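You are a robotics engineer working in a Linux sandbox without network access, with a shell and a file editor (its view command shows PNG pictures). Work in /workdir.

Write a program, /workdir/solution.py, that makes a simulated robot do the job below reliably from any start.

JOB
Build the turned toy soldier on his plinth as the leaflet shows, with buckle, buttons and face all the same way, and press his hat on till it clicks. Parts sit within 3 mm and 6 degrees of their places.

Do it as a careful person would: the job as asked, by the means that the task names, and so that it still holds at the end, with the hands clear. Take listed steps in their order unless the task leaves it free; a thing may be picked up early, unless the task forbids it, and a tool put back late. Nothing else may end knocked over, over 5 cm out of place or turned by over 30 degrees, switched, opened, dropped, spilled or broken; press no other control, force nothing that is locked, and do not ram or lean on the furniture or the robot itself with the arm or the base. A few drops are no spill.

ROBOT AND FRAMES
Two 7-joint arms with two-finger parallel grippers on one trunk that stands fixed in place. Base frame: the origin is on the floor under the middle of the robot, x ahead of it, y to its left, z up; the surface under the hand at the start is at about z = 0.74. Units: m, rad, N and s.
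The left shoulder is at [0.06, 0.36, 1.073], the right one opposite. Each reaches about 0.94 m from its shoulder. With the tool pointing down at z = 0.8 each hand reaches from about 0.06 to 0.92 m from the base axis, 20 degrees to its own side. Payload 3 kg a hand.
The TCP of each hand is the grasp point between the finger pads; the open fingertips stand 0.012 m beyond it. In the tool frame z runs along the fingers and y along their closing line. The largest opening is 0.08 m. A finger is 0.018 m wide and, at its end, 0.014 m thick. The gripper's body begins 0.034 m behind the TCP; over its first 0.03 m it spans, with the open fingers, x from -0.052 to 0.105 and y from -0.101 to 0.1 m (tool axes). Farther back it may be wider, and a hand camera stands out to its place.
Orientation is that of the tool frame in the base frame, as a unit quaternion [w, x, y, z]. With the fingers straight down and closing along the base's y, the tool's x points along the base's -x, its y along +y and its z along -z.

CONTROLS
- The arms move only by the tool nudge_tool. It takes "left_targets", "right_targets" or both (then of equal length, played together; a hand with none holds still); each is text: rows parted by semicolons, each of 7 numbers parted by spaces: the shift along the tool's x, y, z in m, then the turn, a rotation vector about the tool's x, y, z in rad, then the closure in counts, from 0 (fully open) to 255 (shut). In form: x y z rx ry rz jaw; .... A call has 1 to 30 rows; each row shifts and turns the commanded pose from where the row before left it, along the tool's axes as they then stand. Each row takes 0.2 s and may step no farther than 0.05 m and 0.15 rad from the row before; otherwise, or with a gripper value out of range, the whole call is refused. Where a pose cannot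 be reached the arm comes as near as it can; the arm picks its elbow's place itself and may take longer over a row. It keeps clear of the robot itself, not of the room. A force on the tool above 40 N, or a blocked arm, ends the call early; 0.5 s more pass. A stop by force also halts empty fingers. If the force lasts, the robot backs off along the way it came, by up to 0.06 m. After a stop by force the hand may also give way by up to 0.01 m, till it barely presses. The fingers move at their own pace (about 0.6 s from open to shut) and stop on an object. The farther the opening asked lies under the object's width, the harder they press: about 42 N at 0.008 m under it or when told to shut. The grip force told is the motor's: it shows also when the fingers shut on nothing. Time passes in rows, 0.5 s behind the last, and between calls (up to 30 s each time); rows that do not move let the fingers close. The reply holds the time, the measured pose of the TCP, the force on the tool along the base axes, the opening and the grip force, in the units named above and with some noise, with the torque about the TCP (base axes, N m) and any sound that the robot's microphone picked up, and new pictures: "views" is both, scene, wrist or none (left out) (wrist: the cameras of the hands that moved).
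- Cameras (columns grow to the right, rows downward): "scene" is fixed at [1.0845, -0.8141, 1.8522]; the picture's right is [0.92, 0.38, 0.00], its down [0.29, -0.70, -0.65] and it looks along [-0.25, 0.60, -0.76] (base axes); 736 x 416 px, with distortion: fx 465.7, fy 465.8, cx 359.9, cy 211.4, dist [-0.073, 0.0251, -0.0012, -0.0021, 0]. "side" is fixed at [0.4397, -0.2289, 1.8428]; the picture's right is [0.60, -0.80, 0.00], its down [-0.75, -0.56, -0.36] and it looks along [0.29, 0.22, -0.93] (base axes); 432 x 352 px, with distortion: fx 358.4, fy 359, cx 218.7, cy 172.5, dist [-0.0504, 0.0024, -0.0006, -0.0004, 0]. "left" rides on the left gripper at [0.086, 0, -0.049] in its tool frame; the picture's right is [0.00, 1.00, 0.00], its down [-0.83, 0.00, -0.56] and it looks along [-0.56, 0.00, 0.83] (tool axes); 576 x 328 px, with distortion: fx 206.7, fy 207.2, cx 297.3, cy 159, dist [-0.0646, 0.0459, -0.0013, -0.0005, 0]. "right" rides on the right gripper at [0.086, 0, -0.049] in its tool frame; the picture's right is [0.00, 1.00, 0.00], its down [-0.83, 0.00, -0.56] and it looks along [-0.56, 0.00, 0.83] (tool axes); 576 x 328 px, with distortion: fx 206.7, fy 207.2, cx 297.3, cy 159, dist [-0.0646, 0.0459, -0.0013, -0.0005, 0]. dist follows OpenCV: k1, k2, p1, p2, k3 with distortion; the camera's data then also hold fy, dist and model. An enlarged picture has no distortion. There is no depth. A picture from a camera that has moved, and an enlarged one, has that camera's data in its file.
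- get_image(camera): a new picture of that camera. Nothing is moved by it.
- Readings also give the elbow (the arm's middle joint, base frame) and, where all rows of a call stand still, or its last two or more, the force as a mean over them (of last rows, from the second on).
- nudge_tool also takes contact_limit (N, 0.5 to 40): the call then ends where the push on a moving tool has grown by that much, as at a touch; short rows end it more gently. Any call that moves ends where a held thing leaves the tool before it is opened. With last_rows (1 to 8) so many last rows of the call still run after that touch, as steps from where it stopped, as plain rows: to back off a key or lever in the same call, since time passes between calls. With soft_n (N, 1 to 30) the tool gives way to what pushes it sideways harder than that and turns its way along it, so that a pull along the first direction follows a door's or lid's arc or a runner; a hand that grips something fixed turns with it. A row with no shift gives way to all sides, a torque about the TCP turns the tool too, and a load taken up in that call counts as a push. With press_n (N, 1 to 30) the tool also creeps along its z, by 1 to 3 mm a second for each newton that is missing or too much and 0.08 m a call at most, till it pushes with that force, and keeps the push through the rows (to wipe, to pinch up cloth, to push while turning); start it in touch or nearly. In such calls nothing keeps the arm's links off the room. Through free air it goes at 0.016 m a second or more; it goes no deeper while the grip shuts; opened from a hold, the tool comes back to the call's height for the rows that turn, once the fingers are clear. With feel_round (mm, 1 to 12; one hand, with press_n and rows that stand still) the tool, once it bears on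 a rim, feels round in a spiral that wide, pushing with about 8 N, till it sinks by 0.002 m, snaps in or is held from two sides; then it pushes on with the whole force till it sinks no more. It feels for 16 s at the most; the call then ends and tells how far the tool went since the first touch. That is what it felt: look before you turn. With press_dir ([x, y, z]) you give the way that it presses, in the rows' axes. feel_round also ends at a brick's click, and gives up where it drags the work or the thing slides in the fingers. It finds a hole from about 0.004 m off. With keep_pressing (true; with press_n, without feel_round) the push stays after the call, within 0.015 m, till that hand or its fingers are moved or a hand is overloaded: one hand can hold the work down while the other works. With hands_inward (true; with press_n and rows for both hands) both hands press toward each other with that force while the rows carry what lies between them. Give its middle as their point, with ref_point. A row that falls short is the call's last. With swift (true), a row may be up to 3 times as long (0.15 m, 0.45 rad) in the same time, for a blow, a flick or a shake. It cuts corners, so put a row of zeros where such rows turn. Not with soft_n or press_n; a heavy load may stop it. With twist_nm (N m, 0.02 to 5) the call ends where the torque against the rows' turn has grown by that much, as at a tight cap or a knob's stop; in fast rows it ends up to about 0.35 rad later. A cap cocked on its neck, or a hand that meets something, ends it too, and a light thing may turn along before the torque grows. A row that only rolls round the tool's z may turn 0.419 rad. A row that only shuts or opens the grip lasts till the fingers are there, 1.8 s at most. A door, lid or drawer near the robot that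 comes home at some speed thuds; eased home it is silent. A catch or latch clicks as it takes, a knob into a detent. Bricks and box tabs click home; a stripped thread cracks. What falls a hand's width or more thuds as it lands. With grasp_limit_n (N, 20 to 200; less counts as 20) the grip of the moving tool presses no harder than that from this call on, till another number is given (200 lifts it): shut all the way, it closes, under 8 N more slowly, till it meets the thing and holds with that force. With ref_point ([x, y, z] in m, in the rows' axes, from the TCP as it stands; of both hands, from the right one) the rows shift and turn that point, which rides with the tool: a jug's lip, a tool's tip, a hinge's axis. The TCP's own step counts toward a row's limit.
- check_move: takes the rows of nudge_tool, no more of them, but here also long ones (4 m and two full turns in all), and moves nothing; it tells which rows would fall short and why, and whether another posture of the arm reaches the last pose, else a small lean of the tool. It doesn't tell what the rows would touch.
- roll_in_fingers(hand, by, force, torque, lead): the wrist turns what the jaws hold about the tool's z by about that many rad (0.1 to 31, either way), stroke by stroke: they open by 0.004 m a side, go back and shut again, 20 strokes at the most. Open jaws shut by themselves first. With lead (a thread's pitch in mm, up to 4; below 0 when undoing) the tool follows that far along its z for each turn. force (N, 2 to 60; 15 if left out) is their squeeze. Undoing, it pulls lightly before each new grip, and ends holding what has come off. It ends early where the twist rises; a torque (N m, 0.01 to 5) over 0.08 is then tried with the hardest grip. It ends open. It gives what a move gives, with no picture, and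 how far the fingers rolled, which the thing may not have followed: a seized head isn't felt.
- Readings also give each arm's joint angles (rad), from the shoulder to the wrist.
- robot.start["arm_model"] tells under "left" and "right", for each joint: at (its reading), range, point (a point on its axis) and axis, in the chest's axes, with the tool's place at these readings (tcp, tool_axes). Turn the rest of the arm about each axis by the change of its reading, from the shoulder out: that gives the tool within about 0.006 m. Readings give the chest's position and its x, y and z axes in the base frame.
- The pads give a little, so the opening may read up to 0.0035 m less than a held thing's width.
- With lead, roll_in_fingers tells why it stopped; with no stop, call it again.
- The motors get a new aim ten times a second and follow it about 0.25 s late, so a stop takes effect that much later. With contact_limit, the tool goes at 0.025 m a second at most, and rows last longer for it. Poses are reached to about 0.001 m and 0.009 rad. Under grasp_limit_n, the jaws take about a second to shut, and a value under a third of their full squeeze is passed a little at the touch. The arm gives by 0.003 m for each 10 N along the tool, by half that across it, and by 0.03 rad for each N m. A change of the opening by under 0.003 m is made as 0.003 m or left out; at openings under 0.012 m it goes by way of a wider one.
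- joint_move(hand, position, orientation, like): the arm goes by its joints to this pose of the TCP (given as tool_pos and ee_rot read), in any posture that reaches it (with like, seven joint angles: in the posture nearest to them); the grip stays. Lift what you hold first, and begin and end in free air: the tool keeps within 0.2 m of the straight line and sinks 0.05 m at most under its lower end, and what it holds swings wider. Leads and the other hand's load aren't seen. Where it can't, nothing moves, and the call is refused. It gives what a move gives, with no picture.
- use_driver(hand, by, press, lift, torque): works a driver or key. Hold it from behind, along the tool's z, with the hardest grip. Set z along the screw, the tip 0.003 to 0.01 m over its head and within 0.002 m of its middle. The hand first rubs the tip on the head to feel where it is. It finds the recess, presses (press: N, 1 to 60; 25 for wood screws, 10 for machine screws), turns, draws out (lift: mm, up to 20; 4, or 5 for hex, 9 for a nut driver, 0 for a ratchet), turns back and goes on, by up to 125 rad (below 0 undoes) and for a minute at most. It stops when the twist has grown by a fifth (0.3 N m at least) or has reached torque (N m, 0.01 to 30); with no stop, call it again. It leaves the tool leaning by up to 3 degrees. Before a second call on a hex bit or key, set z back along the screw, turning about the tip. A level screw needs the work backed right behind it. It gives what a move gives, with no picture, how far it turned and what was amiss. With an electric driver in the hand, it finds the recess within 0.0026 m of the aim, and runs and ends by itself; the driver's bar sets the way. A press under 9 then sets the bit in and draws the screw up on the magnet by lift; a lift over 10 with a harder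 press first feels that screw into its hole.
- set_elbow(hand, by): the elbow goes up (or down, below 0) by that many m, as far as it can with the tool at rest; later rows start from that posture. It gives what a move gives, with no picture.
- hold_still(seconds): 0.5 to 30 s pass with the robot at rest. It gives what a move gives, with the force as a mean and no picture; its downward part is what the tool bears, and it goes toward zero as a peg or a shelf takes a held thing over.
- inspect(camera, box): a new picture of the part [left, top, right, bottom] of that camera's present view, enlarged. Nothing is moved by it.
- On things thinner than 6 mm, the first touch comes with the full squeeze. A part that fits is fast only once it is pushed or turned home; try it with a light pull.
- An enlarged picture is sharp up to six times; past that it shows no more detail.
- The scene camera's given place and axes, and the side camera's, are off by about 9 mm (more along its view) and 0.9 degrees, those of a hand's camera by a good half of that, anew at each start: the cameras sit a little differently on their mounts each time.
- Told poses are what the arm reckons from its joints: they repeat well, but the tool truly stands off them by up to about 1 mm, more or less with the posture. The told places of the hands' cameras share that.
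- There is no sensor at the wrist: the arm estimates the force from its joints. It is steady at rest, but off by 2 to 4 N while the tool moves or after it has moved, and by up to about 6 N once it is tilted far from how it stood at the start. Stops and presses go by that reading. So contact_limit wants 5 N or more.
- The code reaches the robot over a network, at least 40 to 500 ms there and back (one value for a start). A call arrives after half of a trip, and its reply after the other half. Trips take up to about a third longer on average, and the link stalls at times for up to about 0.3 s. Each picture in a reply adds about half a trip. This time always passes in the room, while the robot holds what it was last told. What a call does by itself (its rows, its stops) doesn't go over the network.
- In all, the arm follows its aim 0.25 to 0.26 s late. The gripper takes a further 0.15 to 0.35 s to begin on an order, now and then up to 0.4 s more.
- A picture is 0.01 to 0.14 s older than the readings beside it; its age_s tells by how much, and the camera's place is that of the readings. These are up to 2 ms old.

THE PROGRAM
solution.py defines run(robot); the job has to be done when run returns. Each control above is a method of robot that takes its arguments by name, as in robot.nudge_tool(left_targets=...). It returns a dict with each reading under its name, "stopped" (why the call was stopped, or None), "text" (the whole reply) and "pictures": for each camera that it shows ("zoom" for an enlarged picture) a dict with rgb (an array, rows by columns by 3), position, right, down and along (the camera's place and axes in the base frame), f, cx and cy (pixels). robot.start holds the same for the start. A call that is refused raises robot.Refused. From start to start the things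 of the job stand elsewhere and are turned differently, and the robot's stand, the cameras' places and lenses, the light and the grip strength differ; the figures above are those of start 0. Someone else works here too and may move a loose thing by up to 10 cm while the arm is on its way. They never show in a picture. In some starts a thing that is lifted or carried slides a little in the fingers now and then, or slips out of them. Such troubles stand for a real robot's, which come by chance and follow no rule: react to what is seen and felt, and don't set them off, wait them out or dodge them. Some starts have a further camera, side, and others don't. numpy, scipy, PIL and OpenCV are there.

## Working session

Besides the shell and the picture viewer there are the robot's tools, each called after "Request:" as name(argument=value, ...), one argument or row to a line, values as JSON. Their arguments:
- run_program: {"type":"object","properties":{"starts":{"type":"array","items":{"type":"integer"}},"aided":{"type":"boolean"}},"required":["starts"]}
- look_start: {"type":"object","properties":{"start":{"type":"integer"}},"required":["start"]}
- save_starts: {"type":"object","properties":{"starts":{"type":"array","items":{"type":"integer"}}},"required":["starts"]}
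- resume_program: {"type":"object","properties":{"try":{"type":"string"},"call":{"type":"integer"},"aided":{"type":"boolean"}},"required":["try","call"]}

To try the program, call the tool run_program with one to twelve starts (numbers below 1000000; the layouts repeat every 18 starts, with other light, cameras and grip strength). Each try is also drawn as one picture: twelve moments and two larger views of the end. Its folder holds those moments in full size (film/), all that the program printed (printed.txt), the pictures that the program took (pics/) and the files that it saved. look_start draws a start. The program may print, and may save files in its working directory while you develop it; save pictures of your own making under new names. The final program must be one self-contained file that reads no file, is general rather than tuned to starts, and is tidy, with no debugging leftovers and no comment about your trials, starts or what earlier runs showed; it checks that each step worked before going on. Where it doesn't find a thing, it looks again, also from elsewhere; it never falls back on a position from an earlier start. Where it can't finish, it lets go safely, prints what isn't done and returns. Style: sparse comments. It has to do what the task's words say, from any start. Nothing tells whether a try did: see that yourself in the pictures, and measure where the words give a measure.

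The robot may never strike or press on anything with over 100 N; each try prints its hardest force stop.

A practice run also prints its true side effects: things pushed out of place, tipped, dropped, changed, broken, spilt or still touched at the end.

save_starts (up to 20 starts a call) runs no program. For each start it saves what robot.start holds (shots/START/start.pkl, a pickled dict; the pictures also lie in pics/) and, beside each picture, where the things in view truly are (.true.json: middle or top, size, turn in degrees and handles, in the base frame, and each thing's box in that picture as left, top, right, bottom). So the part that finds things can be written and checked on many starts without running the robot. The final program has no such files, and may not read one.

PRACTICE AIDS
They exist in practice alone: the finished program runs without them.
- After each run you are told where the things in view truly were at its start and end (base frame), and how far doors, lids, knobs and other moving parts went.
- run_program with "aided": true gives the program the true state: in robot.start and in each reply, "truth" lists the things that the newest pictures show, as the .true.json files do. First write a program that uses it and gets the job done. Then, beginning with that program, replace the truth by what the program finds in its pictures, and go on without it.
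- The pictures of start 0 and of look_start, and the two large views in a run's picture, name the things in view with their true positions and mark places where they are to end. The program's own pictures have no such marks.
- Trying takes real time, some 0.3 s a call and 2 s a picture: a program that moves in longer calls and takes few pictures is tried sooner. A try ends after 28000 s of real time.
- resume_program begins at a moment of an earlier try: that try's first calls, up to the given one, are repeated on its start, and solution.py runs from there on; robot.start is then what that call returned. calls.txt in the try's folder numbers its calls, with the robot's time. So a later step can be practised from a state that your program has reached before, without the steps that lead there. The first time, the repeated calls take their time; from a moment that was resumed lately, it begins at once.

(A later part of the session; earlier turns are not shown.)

```bash
cd /workdir && ls && wc -l src/*.py dbg.py && cat sm.sh && cat ed.py && cat mk.sh && ls runs | tail -20
```

```text
F1.pkl
P1.pkl
S1.pkl
__pycache__
ba.py
base.py
dbg.py
dev.py
ed.py
f0.py
f1.py
fs.py
ft.py
ident0.py
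ident1.py
k0.py
leg.py
lv.py
mk.sh
mont.py
mounts.pkl
ortho.py
pd.py
pics
pm.py
pm2.py
pt.py
runs
shapes0.py
shots
show1.py
sm.sh
solution.py
src
start0
t1.py
t2.py
tab.py
v
   212 src/a_geom.py
   110 src/b_const.py
   234 src/c_vision.py
    48 src/d_kin.py
   130 src/e1_room.py
   213 src/e2_find.py
   258 src/f_hand.py
   282 src/g_plan.py
   423 src/h_job.py
    77 dbg.py
  1987 total
#!/bin/bash
# summary of runs
for d in runs/$1_start*; do echo "== $d $(tail -1 $d/printed.txt)"; grep "TEXT\|STOP\|TROUBLE\|ONWARD\|Error\|PLAN.*\(None\|True\|cost [2-9]\)" $d/log.txt | sed 's/stopped in row//; s/(left hand)//; s/(right hand)//; s/: the force on the tool changed.*/ touch/; s/toolz.*//' | cut -c1-100 | tr -s ' ' | tr '\n' '|'; echo; done
import sys
def sub(p,a,b,n=1):
    p='/workdir/'+(p if p.endswith('.py') else [f for f in __import__('glob').glob('src/'+p+'*.py')][0]); s=open(p).read()
    assert s.count(a)>=1,('missing',p,a); assert n==0 or s.count(a)==n,('count',s.count(a),a)
    open(p,'w').write(s.replace(a,b))
#!/bin/bash
cd /workdir; for f in src/*.py; do cat $f; echo; echo; done > solution.py; [ "$1" = final ] || cat dbg.py >> solution.py; python3 -m py_compile solution.py
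012_start29
012_start30
012_start31
012_start32
013_start0
014_start0
015_start0
015_start11
016_start0
016_start11
016_start2
016_start5
017_start1
017_start10
017_start3
017_start4
017_start6
017_start7
017_start8
017_start9
```

```bash
cd /workdir && cat src/a_geom.py src/b_const.py
```

```text
import contextlib
import itertools
import re
from dataclasses import dataclass
from functools import cached_property, lru_cache

import cv2
import numpy as np
from scipy.spatial.transform import Rotation

MM = 0.001
DEG = np.pi / 180
UP = np.array([0.0, 0.0, 1.0])


# ---------------------------------------------------------------- poses

def unit(v):
    return v / np.maximum(np.linalg.norm(v, axis=-1, keepdims=True), 1e-12)


def rot(vec):
    return Rotation.from_rotvec(vec).as_matrix()


def rotvec(R):
    return Rotation.from_matrix(R).as_rotvec()


def rot_x(a):
    return rot([a, 0, 0])


def rot_y(a):
    return rot([0, a, 0])


def rot_z(a):
    return rot([0, 0, a])


def squared(M):
    u, _, v = np.linalg.svd(M)
    return u @ v


def pose(p=(0, 0, 0), R=None):
    T = np.eye(4)
    T[:3, 3] = p
    if R is not None:
        T[:3, :3] = R
    return T


def inv(T):
    return pose(-T[:3, :3].T @ T[:3, 3], T[:3, :3].T)


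def apply(T, points):
    return np.asarray(points) @ T[:3, :3].T + T[:3, 3]


def shifted(T, by):
    return pose(T[:3, 3] + by, T[:3, :3])


def heading(v):
    return np.arctan2(v[1], v[0])


def wrap(a):
    return (a + np.pi) % (2 * np.pi) - np.pi


def angle_between(a, b):
    return np.arccos(np.clip(unit(a) @ unit(b), -1, 1))


def swing(a, b):
    """The shortest turn that takes direction a to direction b."""
    axis = np.cross(a, b)
    if np.linalg.norm(axis) < 1e-9:
        axis = np.cross(a, [0.6, 0.8, 0.1])
    return rot(unit(axis) * angle_between(a, b))


# ---------------------------------------------------------------- shapes

WOOD, MAT, RED, BLUE, GOLD, WHITE, BLACK, SKIN, DOWEL, BROWN, STEEL = range(11)


class Solid:
    """A profile of (radius, height, paint) in mm, swept round a point, a line or a rectangle."""

    def __init__(self, profile, at=(0, 0, 0), core=(0, 0), sides=48, turn=None):
        profile = np.array(profile, float)
        self.r, self.z = profile[:, 0] * MM, profile[:, 1] * MM
        self.paint = profile[:, 2].astype(int)
        self.core = np.array(core) * MM
        self.frame = pose(np.array(at) * MM, turn)
        self.sides = sides

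    def distance(self, points):
        p = (points - self.frame[:3, 3]) @ self.frame[:3, :3]
        dx, dy, z = abs(p[..., 0]) - self.core[0], abs(p[..., 1]) - self.core[1], p[..., 2]
        out = np.hypot(np.maximum(dx, 0), np.maximum(dy, 0)) + np.minimum(np.maximum(dx, dy), 0)
        out -= np.interp(z, self.z, self.r)
        up = np.maximum(self.z[0] - z, z - self.z[-1])
        return np.hypot(np.maximum(out, 0), np.maximum(up, 0)) + np.minimum(np.maximum(out, up), 0)

    def mesh(self):
        """Edges (ends, the normals of the faces beside them, crispness) and spots on the faces."""
        a = (np.arange(self.sides) + 0.5) * 2 * np.pi / self.sides
        round_ = np.c_[np.cos(a), np.sin(a)] * (1 + np.pi ** 2 / 3 / self.sides ** 2)
        outline = self.r[:, None, None] * round_ + np.sign(round_) * self.core
        v = np.dstack([outline, np.repeat(self.z[:, None], self.sides, 1)])
        w = np.roll(v, -1, 1)
        walls = unit(np.cross(w[1:] - v[:-1], v[1:] - w[:-1]))
        cap = np.tile(UP, (1, self.sides, 1))
        faces = np.concatenate([-cap, walls, cap])
        paint = np.r_[self.paint[0], self.paint]
        rings = (v, w, faces[:-1], faces[1:], np.repeat((paint[:-1] != paint[1:])[:, None], self.sides, 1))
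        seams = (v[:-1], v[1:], np.roll(walls, 1, 1), walls, np.zeros(walls.shape[:2], bool))
        p, q, n, m = (np.concatenate([x, y]).reshape(-1, 3) for x, y in zip(rings[:4], seams[:4]))
        painted = np.concatenate([rings[4], seams[4]]).ravel()
        crisp = np.where(painted, 1.0, 0.5 * ((n * m).sum(1) < 0.82))

        spots = []
        for k in range(len(self.z) - 1):
            rows = max(1, int(np.hypot(self.z[k + 1] - self.z[k], self.r[k + 1] - self.r[k]) / 0.004))
            for s in (np.arange(rows) + 0.5) / rows:
                for t in (0.5,) if self.sides > 4 and not self.core.any() else np.linspace(0.05, 0.95, 9):
                    mix = [v[j] * (1 - t) + w[j] * t for j in (k, k + 1)]
                    area = np.linalg.norm(np.cross(w[k + 1] - v[k], v[k + 1] - w[k]), axis=1) / 2 / rows
                    area = area if self.sides > 4 and not self.core.any() else area / 9
                    spots.append(np.c_[mix[0] * (1 - s) + mix[1] * s, walls[k], area, 0 * area + self.paint[k]])
        half = self.core + self.r.max()
        step = max(0.002, np.sqrt(half[0] * half[1]) / 7)
        grid = np.array([(x, y, 0) for x in np.arange(step / 2 - half[0], half[0], step)
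                         for y in np.arange(step / 2 - half[1], half[1], step)]).reshape(-1, 3)
        for k, way in ((0, -1), (-1, 1)):
            gap = np.linalg.norm(np.maximum(abs(grid[:, :2]) - self.core, 0), axis=1)
            g = grid[gap <= self.r[k]] + self.z[k] * UP
            spots.append(np.c_[g, np.tile([0, 0, way, step ** 2, self.paint[k]], (len(g), 1))])
        spots = np.concatenate(spots)
        R = self.frame[:3, :3].T
        spots[:, :3], spots[:, 3:6] = apply(self.frame, spots[:, :3]), spots[:, 3:6] @ R
        return np.c_[apply(self.frame, p), apply(self.frame, q), n @ R, m @ R, crisp], spots


def box(low, high, paint):
    low, high = np.array(low, float), np.array(high, float)
    mid = (low + high) / 2
    return Solid([(0.01, low[2], paint), (0.01, high[2], paint)], (*mid[:2], 0), (high - mid)[:2], sides=4)


def ball(at, r, paint):
    a = np.linspace(0.1, np.pi - 0.1, 9)
    return Solid([(r * np.sin(t), -r * np.cos(t), paint) for t in a], at, sides=16)


def peg(x, y, r, z0, z1, chamfer=1.0):
    return Solid([(r, z0, DOWEL), (r, z1 - chamfer, DOWEL), (r - chamfer, z1, DOWEL)], (x, y, 0), sides=24)


def turned(paint, *profile, **options):
    """A solid from (radius, height) pairs; a third entry changes the paint from there on."""
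    rows = []
    for r, z, *new in profile:
        paint = new[0] if new else paint
        rows.append((r, z, paint))
    return Solid(rows, **options)


def hole(x, y, z, r):
    return [((x, y, z), (0, 0, 1), r, None), ((x, y, 0), (0, 0, -1), r, None)]


def daub(x, y, z, r, paint):
    return (x, y, z), unit(np.array([x, y, 0.0])), r, paint


class Shape:
    """Solids, and round marks on them as (middle, normal, radius, paint), in mm."""

    def __init__(self, solids, marks=()):
        self.solids = solids
        edges, spots = map(list, zip(*(s.mesh() for s in solids)))
        spots = np.concatenate(spots)
        spots = spots[self.distance(spots[:, :3] + spots[:, 3:6] * 0.3 * MM) > 0]
        a = np.linspace(0, 2 * np.pi, 25)
        for middle, normal, r, paint in marks:
            ring = (middle + r * np.c_[np.cos(a), np.sin(a), 0 * a] @ swing(UP, np.array(normal)).T) * MM
            edges.append(np.c_[ring[:-1], ring[1:], np.tile([*normal, *normal, 1], (24, 1))])
            spots = spots[np.linalg.norm(spots[:, :3] / MM - middle, axis=1) > r + 0.5]
            if paint is not None:
                spots = np.r_[spots, [np.r_[np.array(middle) * MM, normal, np.pi * (r * MM) ** 2, paint]]]
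        self.edges, self.spots = np.concatenate(edges), spots
        ends = self.edges[:, :3]
        self.middle = (ends.min(0) + ends.max(0)) / 2
        self.size = np.linalg.norm(ends - self.middle, axis=1).max()
        self.height = ends[:, 2].max()

    @cached_property
    def corners(self):
        """Points a few millimetres apart along the sharp edges."""
        sharp = self.edges[self.edges[:, 12] > 0]
        points = np.concatenate([np.linspace(e[:3], e[3:6], int(np.linalg.norm(e[3:6] - e[:3]) / 0.005) + 1) for e in sharp])
        return points[np.unique(np.round(points / 0.004), axis=0, return_index=True)[1]]

    def distance(self, points):
        return np.min([s.distance(points) for s in self.solids], axis=0)
# ---------------------------------------------------------------- the toy and its surroundings

# A part's frame has its origin in the middle of its underside; the soldier faces along -y.
SIDES = (1, -1)
BRAIDS = ((22.8, 8.8), (23.7, 18.6), (24.1, 28.4))
SHAPES = {
    "plinth": Shape([turned(BROWN, (54.8, 0), (54.9, 8.3), (52.6, 10.2), (50.5, 15.3), (45.7, 21.3))]
                    + [peg(13.5 * s, 0, 4, 21.3, 93.8) for s in SIDES]),
    "boot": Shape([turned(BLACK, (11.3, 0), (12.1, 0.6), (12.1, 6.1), (10.4, 10.4), (11, 21.7, GOLD), (12.2, 22),
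                          (12.2, 25.5), (11.5, 26.1, BLACK), (11.49, 26.11))], hole(0, 0, 26.1, 5.4)),
    "leg": Shape([turned(WHITE, (9.75, 0), (10.42, 0.6), (11.25, 10.2), (11.42, 17), (11.25, 23.8), (10.42, 33.4),
                         (9.75, 34))],
                 hole(0, 0, 34, 5.4)),
    "skirt": Shape([turned(GOLD, (27.9, 0), (27.95, 2.6, RED), (28, 7.8), (24.05, 17.7))]
                   + [peg(0, 12 * s, 3, 17.7, 38.7) for s in SIDES], hole(13.5, 0, 17.7, 4.4) + hole(-13.5, 0, 17.7, 4.4)),
    "belt": Shape([turned(BLACK, (23.5, 0), (24.35, 0.7), (24.45, 8.2), (23.65, 9)), box((-7, -25.7, 0.7), (7, -23.4, 8.3), GOLD)],
                  hole(0, 12, 9, 3.4) + hole(0, -12, 9, 3.4)),
    "chest": Shape([turned(RED, (23.4, 0), (24.5, 7.9), (25.7, 20), (26.1, 31.7), (25.6, 37.3), (22.7, 41.6))]
                   + [peg(12 * s, 0, 3, 41.6, 50.2) for s in SIDES]
                   + [ball((9.6 * s, -y, z), 2.4, GOLD) for s in SIDES for y, z in BRAIDS]
                   + [box((-8, -y - 2.2, z - 1.1), (8, -y + 1, z + 1.1), WHITE) for y, z in BRAIDS]),
    "yoke": Shape([turned(BLUE, (13.9, 0), (14, 9), core=(34.7, 0)), peg(0, 0, 4, 9, 23, 1.2)],
                  [mark for s in SIDES for mark in hole(12 * s, 0, 9, 3.35) + hole(36.5 * s, 0, 9, 6.8)]),
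    "arm": Shape([turned(WHITE, (6.35, 10.3), (6.35, 15.9, RED), (6.35, 59.7), sides=32),
                  turned(GOLD, (10.45, 59.7), (10.45, 68.1), (7.2, 72.2), sides=32), ball((0, 0, 5.8), 5.85, SKIN)]),
    "head": Shape([turned(GOLD, (16.9, 0), (17, 3.4, SKIN), (19, 6.9), (19.6, 18), (18.85, 33.4)), peg(0, 0, 4, 33.4, 49.4, 1.2),
                   turned(SKIN, (2.8, 18.5), (2.3, 22.3), (1.2, 23.6), at=(0, 0, 20.5), sides=16, turn=rot_x(np.pi / 2))],
                  [mark for s in SIDES for mark in (daub(6.4 * s, -18.5, 24.3, 2.7, WHITE), daub(6.4 * s, -18.6, 24.3, 1.6, BLACK),
                                                    daub(11 * s, -16.4, 18, 3, RED))]),
    "brim": Shape([turned(BLACK, (25.15, 0), (25.9, 0.8), (25.9, 3.9), (24.9, 4.9))], hole(0, 0, 4.9, 5.4)),
    "hat": Shape([turned(GOLD, (19.1, 0), (19.1, 5.6), (18.7, 5.95, BLUE), (21.2, 32.6), (20.4, 33.4))], hole(0, 0, 33.4, 4.2)),
    "plume": Shape([turned(WHITE, (5.5, 14.5), (7.85, 20.6), (7.9, 28), (5.9, 34.3), (3.2, 37.2), (1.8, 38.5), sides=24),
                    turned(GOLD, (5.8, 11.4), (5.8, 14.5), sides=24), turned(DOWEL, (2.1, 0), (3, 0.6), (3, 11.4), sides=16)]),
    "body board": Shape([box((-130, -125, 0), (130, 125, 8.2), WOOD), box((-127, -122, 8.2), (127, 122, 9), MAT)]),
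    "head board": Shape([box((-140, -135, 0), (140, 135, 8.2), WOOD), box((-137, -132, 8.2), (137, 132, 9), MAT),
                         box((82, -11, 9), (114, 109, 37), DOWEL), box((84, -88, 9), (112, -60, 21), DOWEL),
                         turned(DOWEL, (15, 9), (15, 16.5), at=(-75, -85, 0), sides=24)]),
    "leaflet": Shape([turned(WHITE, (0.01, -3), (0.01, 0), at=(84, 0, 124), core=(150, 212), sides=4, turn=rot_y(-56 * DEG))]),
}


@dataclass
class Kind:
    paint: int
    fold: int  # in how many turns about its axis it looks the same; 0 for all
    bands: list  # from and to which height the fingers may take it, and its width there; the first is for building
    tilts: tuple = (0,)  # at rest, in degrees
    fallen: tuple = ()


KINDS = {
    "plinth": Kind(BROWN, 2, []),
    "boot": Kind(BLACK, 0, [(19, 25.5, 24.4)], (0, 90), (180,)),
    "leg": Kind(WHITE, 0, [(10, 24, 22.8)], (0, 90)),
    "skirt": Kind(RED, 2, [(0.3, 7.8, 56)], fallen=(115, 150, 180)),
    "belt": Kind(BLACK, 1, [(0.7, 8.2, 48.9)]),
    "chest": Kind(RED, 1, [(22, 37, 52.2)], fallen=(90, 165)),
    "yoke": Kind(BLUE, 2, [(12.5, 21.8, 8)], fallen=(90, 140)),
    "arm": Kind(RED, 0, [(59.7, 68.1, 20.9), (38, 50, 12.7), (26, 38, 12.7), (14, 26, 12.7)], (85,), (180,)),
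    "head": Kind(SKIN, 1, [(11, 28, 39.2)], fallen=(90, 140)),
    "brim": Kind(BLACK, 0, [(0.8, 3.9, 51.8)]),
    "hat": Kind(BLUE, 0, [(26, 32.6, 42.4)], fallen=(86, 180)),
    "plume": Kind(WHITE, 0, [(20.6, 28, 15.8)], (0, 83)),
}
LOOKALIKES = (("plinth",), ("skirt", "chest"), ("yoke", "hat"), ("brim", "belt"), ("head",), ("arm",), ("boot",),
              ("leg", "plume"))


@dataclass
class Step:
    """A part, the part whose pegs or hole guide it, its seat on that part, and the way in to the seat (mm)."""
    kind: str
    guide: str
    seat: tuple
    depth: float


STEPS = ([Step("boot", "plinth", (13.5 * s, 0, 21.3), 72.5) for s in SIDES]
         + [Step("leg", "plinth", (13.5 * s, 0, 47.4), 46.4) for s in SIDES]
         + [Step("skirt", "plinth", (0, 0, 81.4), 12.4), Step("belt", "skirt", (0, 0, 17.7), 21),
            Step("chest", "skirt", (0, 0, 27.1), 11.6), Step("yoke", "chest", (0, 0, 41.8), 8.4)]
         + [Step("arm", "yoke", (36.5 * s, 0, -50.7), 59.7) for s in SIDES]
         + [Step("head", "yoke", (0, 0, 9.6), 13.4), Step("brim", "head", (0, 0, 33.7), 15.7),
            Step("hat", "head", (0, 0, 39.3), 10.1), Step("plume", "hat", (0, 0, 22), 11.4)])

TABLE = 0.74
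TABLE_FRONT = 0.5
WIDEST = 0.08
CLEARANCE = 0.0012
ELBOW_STRAIGHTEST = 0.45
DOWN = np.diag([-1.0, 1.0, -1.0])
CAMERA_PITCH = 0.598
MOUNT = pose((0.0859, 0, -0.049), rot_y(-CAMERA_PITCH) @ rot_z(np.pi / 2))
SQUEEZE = 35
MOST_TRIES = 6
STATIONS = ((0.58, 1.13, 27, 0.0), (0.66, 1.16, 17, 0.05), (0.52, 1.14, 34, -0.04))
RACK = Shape(SHAPES["head board"].solids[2:4])
FLAT = ("body board", "head board")

# The straight edges of a finger that its camera sees, from the pad's face, in mm.
FINGER_EDGES = np.array([(8.63, 14.42, 7, 8.77, 14.44, -4.5), (8.72, 9.52, 7.5, 8.92, 9.45, -4.5),
                         (7.77, 13, 10.32, 7.28, 1, 10.44), (-8.43, 7, -6.08, -6.97, 1.3, -6.67),
                         (7.5, 8.08, -6.21, -7, 8.09, -6.23), (9.06, 16.08, -6.96, 10.42, 24.22, -21.09),
                         (10.4, 25.39, -23.44, 10.46, 25.38, -29.94)]) * MM

# For each paint, beside the table's wood: coolness, pinkness and log brightness, then their spreads.
PAINTS = np.array([(0, 0, 0, 0.04, 0.025, 0.4), (0.51, 0.03, -0.3, 0.04, 0.025, 0.35), (-0.65, 1.05, -0.5, 0.3, 0.25, 0.5),
                   (1.15, 0.28, -0.55, 0.3, 0.1, 0.5), (-0.55, -0.5, -0.15, 0.3, 0.22, 0.5), (0.42, 0.09, 0.35, 0.08, 0.035, 0.4),
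                   (0.5, 0.14, -0.8, 0.06, 0.04, 0.55), (0.08, 0.1, 0.2, 0.09, 0.035, 0.45), (-0.04, 0, -0.2, 0.12, 0.06, 0.5),
                   (-0.02, 0.15, -0.6, 0.13, 0.04, 0.35)], np.float32)
```

```bash
cd /workdir && cat src/h_job.py
```

```text
# ---------------------------------------------------------------- the job

def measure(thing, views, doubt, slack=0.2 * MM, axes=np.eye(3), first=2.0):
    """Fits the thing's outline closely; gives its pose and the share of the outline that was found."""
    reaches = np.array([first, 1.2, 0.8, 0.5, 0.4]) * MM
    return fit([thing.shape] * len(views), thing.T, views, doubt, reaches, slack, axes)


def nudged(thing, views, extent, axes=np.eye(3), step=0.001):
    """The thing, shifted to where its outline agrees best with the views."""
    shifts = lattice(extent, step) @ axes.T
    score = likeness(thing.shape, thing.T, views, 0.8 * step, shifts, 120 if thing.kind in KINDS else 400)
    return Thing(thing.kind, shifted(thing.T, shifts[(score - 5 * np.linalg.norm(shifts, axis=1)).argmax()]), shape=thing.shape)


def seat_error(thing, seat):
    """How far the part is from its seat: sideways, in height, and in its turn."""
    off = inv(seat) @ thing.T
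    turn = np.arccos(np.clip(abs(off[2, 2]), 0, 1))
    if KINDS[thing.kind].fold:
        turn = min(np.linalg.norm(rotvec((inv(T) @ thing.T)[:3, :3])) for T in spins(thing.kind, seat))
    shift = apply(off, thing.shape.middle) - thing.shape.middle
    return np.hypot(*shift[:2]), shift[2], turn


class Job:
    def __init__(self, robot):
        self.room = Room()
        self.hands = [Hand(robot, name, self.room) for name in ("left", "right")]
        self.done, self.surveys, self.clicked = 0, 0, False

    def use(self, hand):
        for other in self.hands:
            if other is not hand:
                other.park()

    def stack(self):
        return [t for t in self.room.things if t.built]

    def built(self, kind):
        return next(t for t in self.stack() if t.kind == kind)

    def loose(self):
        return [t for t in self.room.things if t.kind in KINDS and not t.built]

    def seat(self, step):
        return self.built(step.guide).T @ pose(np.array(step.seat) * MM)

    def nearest_hand(self, thing):
        return min(self.hands, key=lambda hand: np.linalg.norm(hand.chain.shoulder - thing.middle))

    def builder(self, hand):
        """This hand if the plinth lies within its easy reach, else the nearer one."""
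        plinth = self.built("plinth")
        return hand if np.linalg.norm((hand.chain.shoulder - plinth.middle)[:2]) < 0.78 else self.nearest_hand(plinth)

    # ---- looking over the table

    def prepare(self):
        for hand, other in zip(self.hands, self.hands[::-1]):
            hand.park()
            other.partner = arm_balls(hand.chain, hand.q[None])[0][0]
        for hand in self.hands:
            self.use(hand)
            self.calibrate(hand)
        tiles, wides = self.scan()
        room = self.room
        room.top = find_top(wides)
        room.wall = room.top[:, 1].max() - 0.012
        room.things = [find_leaflet(wides)] + find_boards(wides)
        for thing in room.things:
            doubt = [0.01, 0.01, 0.0003, 0.001, 0.001 if thing.kind in FLAT else 0.02, 0.05]
            thing.T = fit([thing.shape] * len(tiles), thing.T, tiles, doubt, np.array([6, 4, 2.5, 1.5]) * MM, 1 * MM)[0]
        self.find_plinth(tiles)
        self.take_stock(tiles)

    def calibrate(self, hand):
        """Finds how the camera sits on the hand, from its view of the fingers."""
        hand.travel(hand.viewpoint(np.array([0.55, 0.2 * hand.side, 1.05]), 0.0, 0.0, 0.05))
        views, widths = [], []
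        for width, sides in ((0.016, (0,)), (WIDEST, SIDES)):
            hand.open_to(width)
            for side in sides:
                views.append(hand.snap(apply(hand.tcp, [0, side * (width / 2 + 0.012), -0.003]), 0.026))
                widths.append(hand.width)
        hand.mount, share = true_mount(views, widths)
        if share < 0.5:
            raise Trouble(f"the {hand.name} camera does not show the fingers well")

    def scan(self):
        """Enlarged and whole pictures of the table, each time from other places."""
        x, z, lean, aside = STATIONS[self.surveys % len(STATIONS)]
        self.surveys += 1
        tiles, wides = [], []
        skip = [t for t in self.room.things if t.kind != "leaflet"]
        for hand in sorted(self.hands, key=lambda h: h.parked):
            self.use(hand)
            hand.open_to(WIDEST)
            for y, columns in ((0.11 + aside, (0,)), (0.33, SIDES)):
                hand.travel(hand.viewpoint(np.array([x, y * hand.side, z]), 0.0, 0.0, lean * DEG))
                if not self.stack():
                    wides.append(hand.picture(skip=self.room.things))
                    hand.wood = wides[-1].wood = table_tint(wides[-1]) if hand.wood is None else hand.wood
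                for column, top in itertools.product(columns, (4, 108)):
                    left = hand.lens["cx"] + 95 * column - 112
                    tiles.append(hand.picture([left, top, left + 224, top + 127], skip))
        return tiles, wides

    def find_plinth(self, views):
        room, stack = self.room, self.stack()
        for view in views if not stack else ():
            view.blockers += [(t.shape, t.T) for t in room.things if t.kind == "leaflet"]
        if stack and still_there(as_one(stack), views):
            return
        room.things = [t for t in room.things if not t.built]
        missing = ["plinth"]
        find_parts(views, room, missing)
        found = None if missing else room.things.pop()
        room.things += stack
        if found is None:
            raise Trouble("the plinth is not to be seen")
        place = np.r_[found.T[:2, 3], TABLE]
        if not stack:
            yaw = heading(found.T[:3, 0]) + np.pi * (found.T[0, 1] < 0)
            room.things.append(Thing("plinth", pose(place, rot_z(yaw)), built=True, berth=0.0))
            return
        whole, near = as_one(stack), views_of(place + 0.05 * UP, 0.03, views)
        turns = [pose(place, rot_z(yaw * DEG)) @ pose(-stack[0].T[:3, 3]) for yaw in range(-180, 180, 10)]
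        scores = [likeness(whole.shape, T, near, 1.5 * MM, lattice((0.004,) * 3, 0.002), 500).max() + 0.01 * T[0, 0] for T in turns]
        self.shift_stack(turns[np.argmax(scores)])

    def take_stock(self, views):
        """Forgets the parts that are no longer where they were, and looks for all that are missing."""
        wanted = [step.kind for step in STEPS[self.done:]]
        for thing in self.loose():
            if thing.kind in wanted and (thing.T[2, 3] > TABLE + 0.03 or still_there(thing, views)):
                wanted.remove(thing.kind)
            else:
                self.room.things.remove(thing)
        find_parts(views, self.room, wanted, fallen=self.surveys > 1)

    def shift_stack(self, change):
        for thing in self.stack():
            thing.T = change @ thing.T

    def locate_stack(self, views, shown, extent, extra=()):
        """Moves the built parts, as one piece, to where the views have those shown."""
        whole = nudged(as_one(self.stack() + list(extra), shown), views, extent)
        change, share = measure(whole, views, [0.003, 0.003, 0.001, 0.002, 0.002, 0.04], 0.1 * MM)
        if share < 0.35:
            raise Trouble("the plinth is not where it was")
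        self.shift_stack(change)

    # ---- taking a part

    def study(self, hand, thing):
        """Looks closely at a loose part, and at those beside it, from several sides."""
        self.use(hand)
        hand.open_to(WIDEST)
        views = []
        others = {t: [] for t in self.loose() if t is not thing and t.berth > 0.001
                  and np.linalg.norm(t.middle - thing.middle) < t.shape.size + thing.shape.size + 0.025}
        for front in (False, False, True)[:3 if KINDS[thing.kind].fold == 1 else 2]:
            views.append(hand.look_at(thing, views, front=front))
            found = pin_down(thing, views)
            if found.score < 0.25:
                self.room.things.remove(thing)
                raise Trouble(f"the {thing.kind} is not where it was")
            thing.T, thing.score, thing.berth = found.T, found.score, 0.001
            for other, seen in others.items():
                seen.append(hand.snap(other.middle, other.shape.size + 0.012, [other]))
        for other, seen in others.items():
            found = pin_down(other, seen)
            if found.score > 0.4:
                other.T, other.berth = found.T, 0.001
        for t in (thing, *others):
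            sunk = self.room.gap(apply(t.T, t.shape.edges[:, :3]), [u for u in self.room.things if u.kind not in FLAT]).min()
            t.T = shifted(t.T, -sunk * UP * (abs(sunk) < 0.003))

    def grasp(self, thing, plan):
        hand = plan.hand
        self.use(hand)
        hand.opening = plan.opening
        hand.open_to(plan.opening)
        hand.travel(backed(thing.T @ plan.take, 0.05), plan.postures[0])
        views = []
        for close in (False, True):
            if close:
                self.close_in(hand, thing.T @ plan.take)
            views.append(hand.snap(thing.middle, thing.shape.size + 0.006, [thing]))
            T, share = measure(thing, views, [0.001] * 3 + [0.01] * 3, 0.1 * MM)
            if min(share, measure(Thing(thing.kind, T), views[-1:], [0.0005] * 3 + [0.005] * 3)[1]) < 0.4:
                raise Trouble(f"the {thing.kind} has moved")
            thing.T = T
        lying = inv(hand.tcp) @ thing.T @ plan.take @ inv(plan.grip)
        hand.open_to(0.0, grasp_limit_n=SQUEEZE)
        if not -0.005 < hand.width - plan.grips.width < 0.003 + (plan.opening - plan.grips.opening):
            raise Trouble(f"the fingers missed the {thing.kind}")
        self.room.things.remove(thing)
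        hand.load = Thing(thing.kind, inv(plan.grip) if plan.rough else centred(lying, plan.grip))
        hand.held, hand.opening, hand.snapped = hand.width, plan.grips.opening, False

    def close_in(self, hand, goal):
        """The last stretch toward a part, with a light touch."""
        hand.home_in(backed(goal, 0.02))
        stopped = hand.glide(shifted(backed(goal, 0.006), hand.aim[:3, 3] - hand.tcp[:3, 3]), step=0.003, contact_limit=7)
        if not stopped:
            stopped = hand.glide(shifted(hand.aim, goal[:3, 3] - hand.tcp[:3, 3]), step=0.0012, contact_limit=7)
        if stopped and np.linalg.norm(goal[:3, 3] - hand.tcp[:3, 3]) > 0.003:
            raise Trouble(stopped)
        if stopped:
            hand.move(shifted(hand.aim, 0.0005 * UP))

    def lift(self, hand):
        hand.move(shifted(hand.aim, 0.008 * UP), step=0.002)
        hand.move(shifted(hand.aim, 0.022 * UP), step=0.008)

    def check_hold(self, hand):
        """Measures how the load sits in the fingers, which may have changed."""
        load = hand.load
        view = hand.snap(apply(hand.tcp, load.middle), load.shape.size + 0.006, [load])
        axes, held = view.tool[:3, :3], Thing(load.kind, view.tool @ load.T)
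        T, share = measure(held, [view], [0.0004, 0.0002, 0.0004, 0.005, 0.012, 0.005], 0.02 * MM, axes, 1.5)
        if share < 0.9 * load.score:
            pivot = view.tool[:3, 3]
            for pitch in (0, 6, -6, 13, -13, 22, -22):
                guess = Thing(load.kind, turned_about(held.T, pivot, rot(axes[:, 1] * pitch * DEG)))
                guess = nudged(guess, [view], (0.01, 0, 0.01), axes)
                other, more = measure(guess, [view], [0.003, 0.0002, 0.003, 0.01, 0.1, 0.01], 0.02 * MM, axes)
                if more > share + 0.06:
                    T, share = other, more
        if share < 0.35 or hand.width < 0.6 * hand.held:
            raise Trouble(f"the {load.kind} does not sit in the fingers as it should")
        load.T, load.score = inv(view.tool) @ T, share

    # ---- setting a part down

    def let_go(self, hand):
        thing = Thing(hand.load.kind, hand.tcp @ hand.load.T, berth=0.001)
        hand.load = None
        hand.open_to(hand.opening)
        self.room.things.append(thing)
        hand.move(backed(hand.aim, 0.012), step=0.003)
        hand.move(backed(hand.aim, 0.038), step=0.01)
        return thing

    def set_down(self, plan):
        hand, end = plan.hand, plan.end @ plan.grip
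        hand.travel(shifted(end, 0.03 * UP), plan.postures[1])
        if hand.glide(shifted(end, 0.012 * UP), step=0.004, contact_limit=8) or hand.glide(end, step=0.0015, contact_limit=6):
            hand.move(shifted(hand.aim, 0.0005 * UP))
        self.let_go(hand).berth = 0.004

    def shift(self, thing):
        """Moves a part that cannot be built in as it lies, or else one that is in the way of it."""
        beside = sorted(self.loose(), key=lambda t: np.linalg.norm(t.middle - thing.middle))
        for part in [t for t in beside if np.linalg.norm(t.middle - thing.middle) < 0.12]:
            hand = self.nearest_hand(part)
            if part is not thing:
                self.study(hand, part)
            plan = plan_shift(hand, part, self.builder(hand))
            if plan:
                self.grasp(part, plan)
                self.lift(hand)
                return self.set_down(plan)
        raise Trouble(f"no way to take the {thing.kind}")

    # ---- building a part in

    def over_seat(self, plan, step, height):
        """The tool's pose that has the load so high over its seat."""
        seat = self.seat(step)
        end = min(spins(step.kind, seat, 360), key=lambda T: np.linalg.norm(T[:3, :3] - plan.end[:3, :3]))
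        return shifted(end, height * UP) @ inv(plan.hand.load.T)

    def height(self, plan, step):
        return (plan.hand.tcp - self.over_seat(plan, step, 0.0))[2, 3]

    def lower(self, plan, step, height, stride, force):
        """Lowers the load to that height over its seat; tells whether it met something on the way."""
        hand = plan.hand
        goal = shifted(hand.aim, (height - self.height(plan, step)) * UP)
        stopped = hand.glide(goal, step=stride, contact_limit=force)
        return bool(stopped)

    def keep_to(self, plan, step):
        """The plan, or a new one if the load has slid in the fingers."""
        hand = plan.hand
        self.check_hold(hand)
        slide = plan.grip @ hand.load.T
        if np.linalg.norm(slide[:3, 3]) > 0.003 or np.linalg.norm(rotvec(slide[:3, :3])) > 4 * DEG:
            plan = plan_onward(hand, *seatings(step, self.seat(step)))
        if plan is None:
            raise Trouble(f"the {step.kind} has slid in the fingers")
        return plan

    def locate_guide(self, hand, step, above):
        """Measures the part that guides the load, from places near the tool's pose above it."""
        mouth, views = self.seat(step)[:3, 3] + step.depth * MM * UP, []
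        for tool in side_views(hand, above, mouth):
            hand.move(*[shifted(above, 0.03 * UP)] * len(views), tool)
            views.append(hand.snap(mouth - 0.012 * UP, 0.04, self.stack()))
        self.locate_stack(views, self.stack(), (0.01, 0.01, 0.002))
        self.locate_stack(views, [self.built(step.guide)], (0, 0, 0))

    def start_on(self, plan, step):
        """Brings the load over its pegs or its hole and starts it there; gives the plan that it kept to."""
        hand, depth = plan.hand, step.depth * MM
        plan = self.keep_to(plan, step)
        for _ in range(4):
            hand.travel(self.over_seat(plan, step, depth + 0.016), plan.postures[1])
            self.locate_guide(hand, step, self.over_seat(plan, step, depth + 0.016))
            hand.move(*(self.over_seat(plan, step, depth + h) for h in (0.016, 0.008)), step=0.012)
            plan, before = self.keep_to(plan, step), plan
            if plan is before:
                hand.home_in(self.over_seat(plan, step, depth + 0.002), hand.load.T[:3, 3])
                for _ in range(3):
                    if not self.lower(plan, step, depth - 0.006, 0.001, 6) or self.height(plan, step) < depth - 0.004:
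                        return plan
            hand.move(shifted(hand.aim, 0.014 * UP), step=0.004)
        raise Trouble(f"the {step.kind} does not go in")

    def push_home(self, plan, step):
        hand, drop = plan.hand, max(plan.end[2, 3] - self.seat(step)[2, 3], 0.0008)
        for _ in range(3):
            if self.height(plan, step) < drop + 0.0008 or not self.lower(plan, step, drop, 0.002, 8):
                break
        if step.kind == "hat":
            for force in (16, 26, 36):
                if not hand.snapped:
                    self.lower(plan, step, -0.013, 0.001, force)
            self.clicked |= hand.snapped
            hand.move(shifted(hand.tcp, 0.0003 * UP), step=0.002)

    def check_seat(self, hand, step, thing):
        """Looks whether the part sits in its place and counts it as built if so; forgets it if it is not there."""
        self.use(hand)
        hand.open_to(WIDEST)
        views, front = [], KINDS[step.kind].fold == 1
        for extent in ((0.001, 0.001, 0.006), (0.008, 0.008, step.depth * MM / 2 + 0.004)):
            thing.T = self.seat(step)
            views.append(hand.look_at(thing, views, (45, 58), front, self.stack()))
            self.locate_stack(views, self.stack(), (0.006, 0.006, 0), [thing])
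            seen = [View(v.rgb, v.f, v.centre, v.camera, v.blockers + [(t.shape, t.T) for t in self.stack()], v.wood) for v in views]
            guess = Thing(step.kind, shifted(self.seat(step), (extent[2] - 0.004) * UP))
            thing.T, share = measure(nudged(guess, seen, extent), seen, [extent[0], extent[0], 0.003, 0.02, 0.02, 0.1])
            aside, high, turn = seat_error(thing, self.seat(step))
            if share > 0.4 and aside < 0.0025 and abs(high) < 0.0018 and turn < 4 * DEG and (self.clicked or step.kind != "hat"):
                thing.T, thing.built, thing.berth = self.seat(step), True, 0.0
                self.done += 1
                return
        if share < 0.45:
            self.room.things.remove(thing)

    # ---- the steps

    def do_step(self, step):
        seat = self.seat(step)
        parts = [t for t in self.loose() if t.kind == step.kind]
        if not parts:
            raise Trouble(f"no {step.kind} is to be seen")
        thing = min(parts, key=lambda t: np.linalg.norm(t.middle - seat[:3, 3]))
        hand = self.nearest_hand(thing)
        builder = self.builder(hand)
        aside, high, turn = seat_error(thing, seat)
        started = aside < 0.003 and high < step.depth * MM - 0.002
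        if not started:
            self.study(hand, thing)
        plan = plan_step(hand, thing, step, seat)
        if builder is not hand and (plan is None or plan.cost > 2):
            plan = min(filter(None, (plan, plan_step(builder, thing, step, seat))), key=lambda p: p.cost, default=None)
        if plan is None:
            return self.shift(thing)
        self.grasp(thing, plan)
        if started:
            plan.end = shifted(min(spins(step.kind, seat, 360), key=lambda T: np.linalg.norm(T - plan.hand.tcp @ plan.hand.load.T)), MM * UP)
            plan.hand.move(self.over_seat(plan, step, high + 0.0005), step=0.002)
        else:
            self.lift(plan.hand)
            plan = self.start_on(plan, step)
        self.push_home(plan, step)
        self.check_seat(plan.hand, step, self.let_go(plan.hand))

    def free_hands(self):
        for hand in self.hands:
            if not hand.parked:
                hand.withdraw()
            if hand.load:
                with contextlib.suppress(Trouble):
                    self.check_hold(hand)
                self.set_down(plan_unload(hand, self.builder(hand)))

    def regain(self):
        """After a mishap: frees the hands and finds out anew where everything is."""
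        self.free_hands()
        if not self.stack():
            return self.prepare()
        views, step = self.scan()[0], STEPS[self.done]
        self.find_plinth(views)
        self.take_stock(views)
        if sum(t.kind == step.kind for t in self.loose()) < sum(s.kind == step.kind for s in STEPS[self.done:]):
            self.room.things.append(Thing(step.kind, self.seat(step)))
            self.check_seat(self.nearest_hand(self.built("plinth")), step, self.room.things[-1])


def run(robot):
    job, unsure, tries, done = Job(robot), True, 0, 0
    while job.done < len(STEPS) and tries < MOST_TRIES:
        try:
            if unsure:
                job.regain()
            unsure = False
            if job.done < len(STEPS):
                job.do_step(STEPS[job.done])
        except Trouble as trouble:
            print(f"Looking again: {trouble}")
            unsure = True
        tries, done = (tries + 1 if job.done == done else 0), job.done
    job.free_hands()
    for hand in job.hands:
        hand.park()
    if job.done < len(STEPS):
        print("Not built in:", ", ".join(step.kind for step in STEPS[job.done:]))
```

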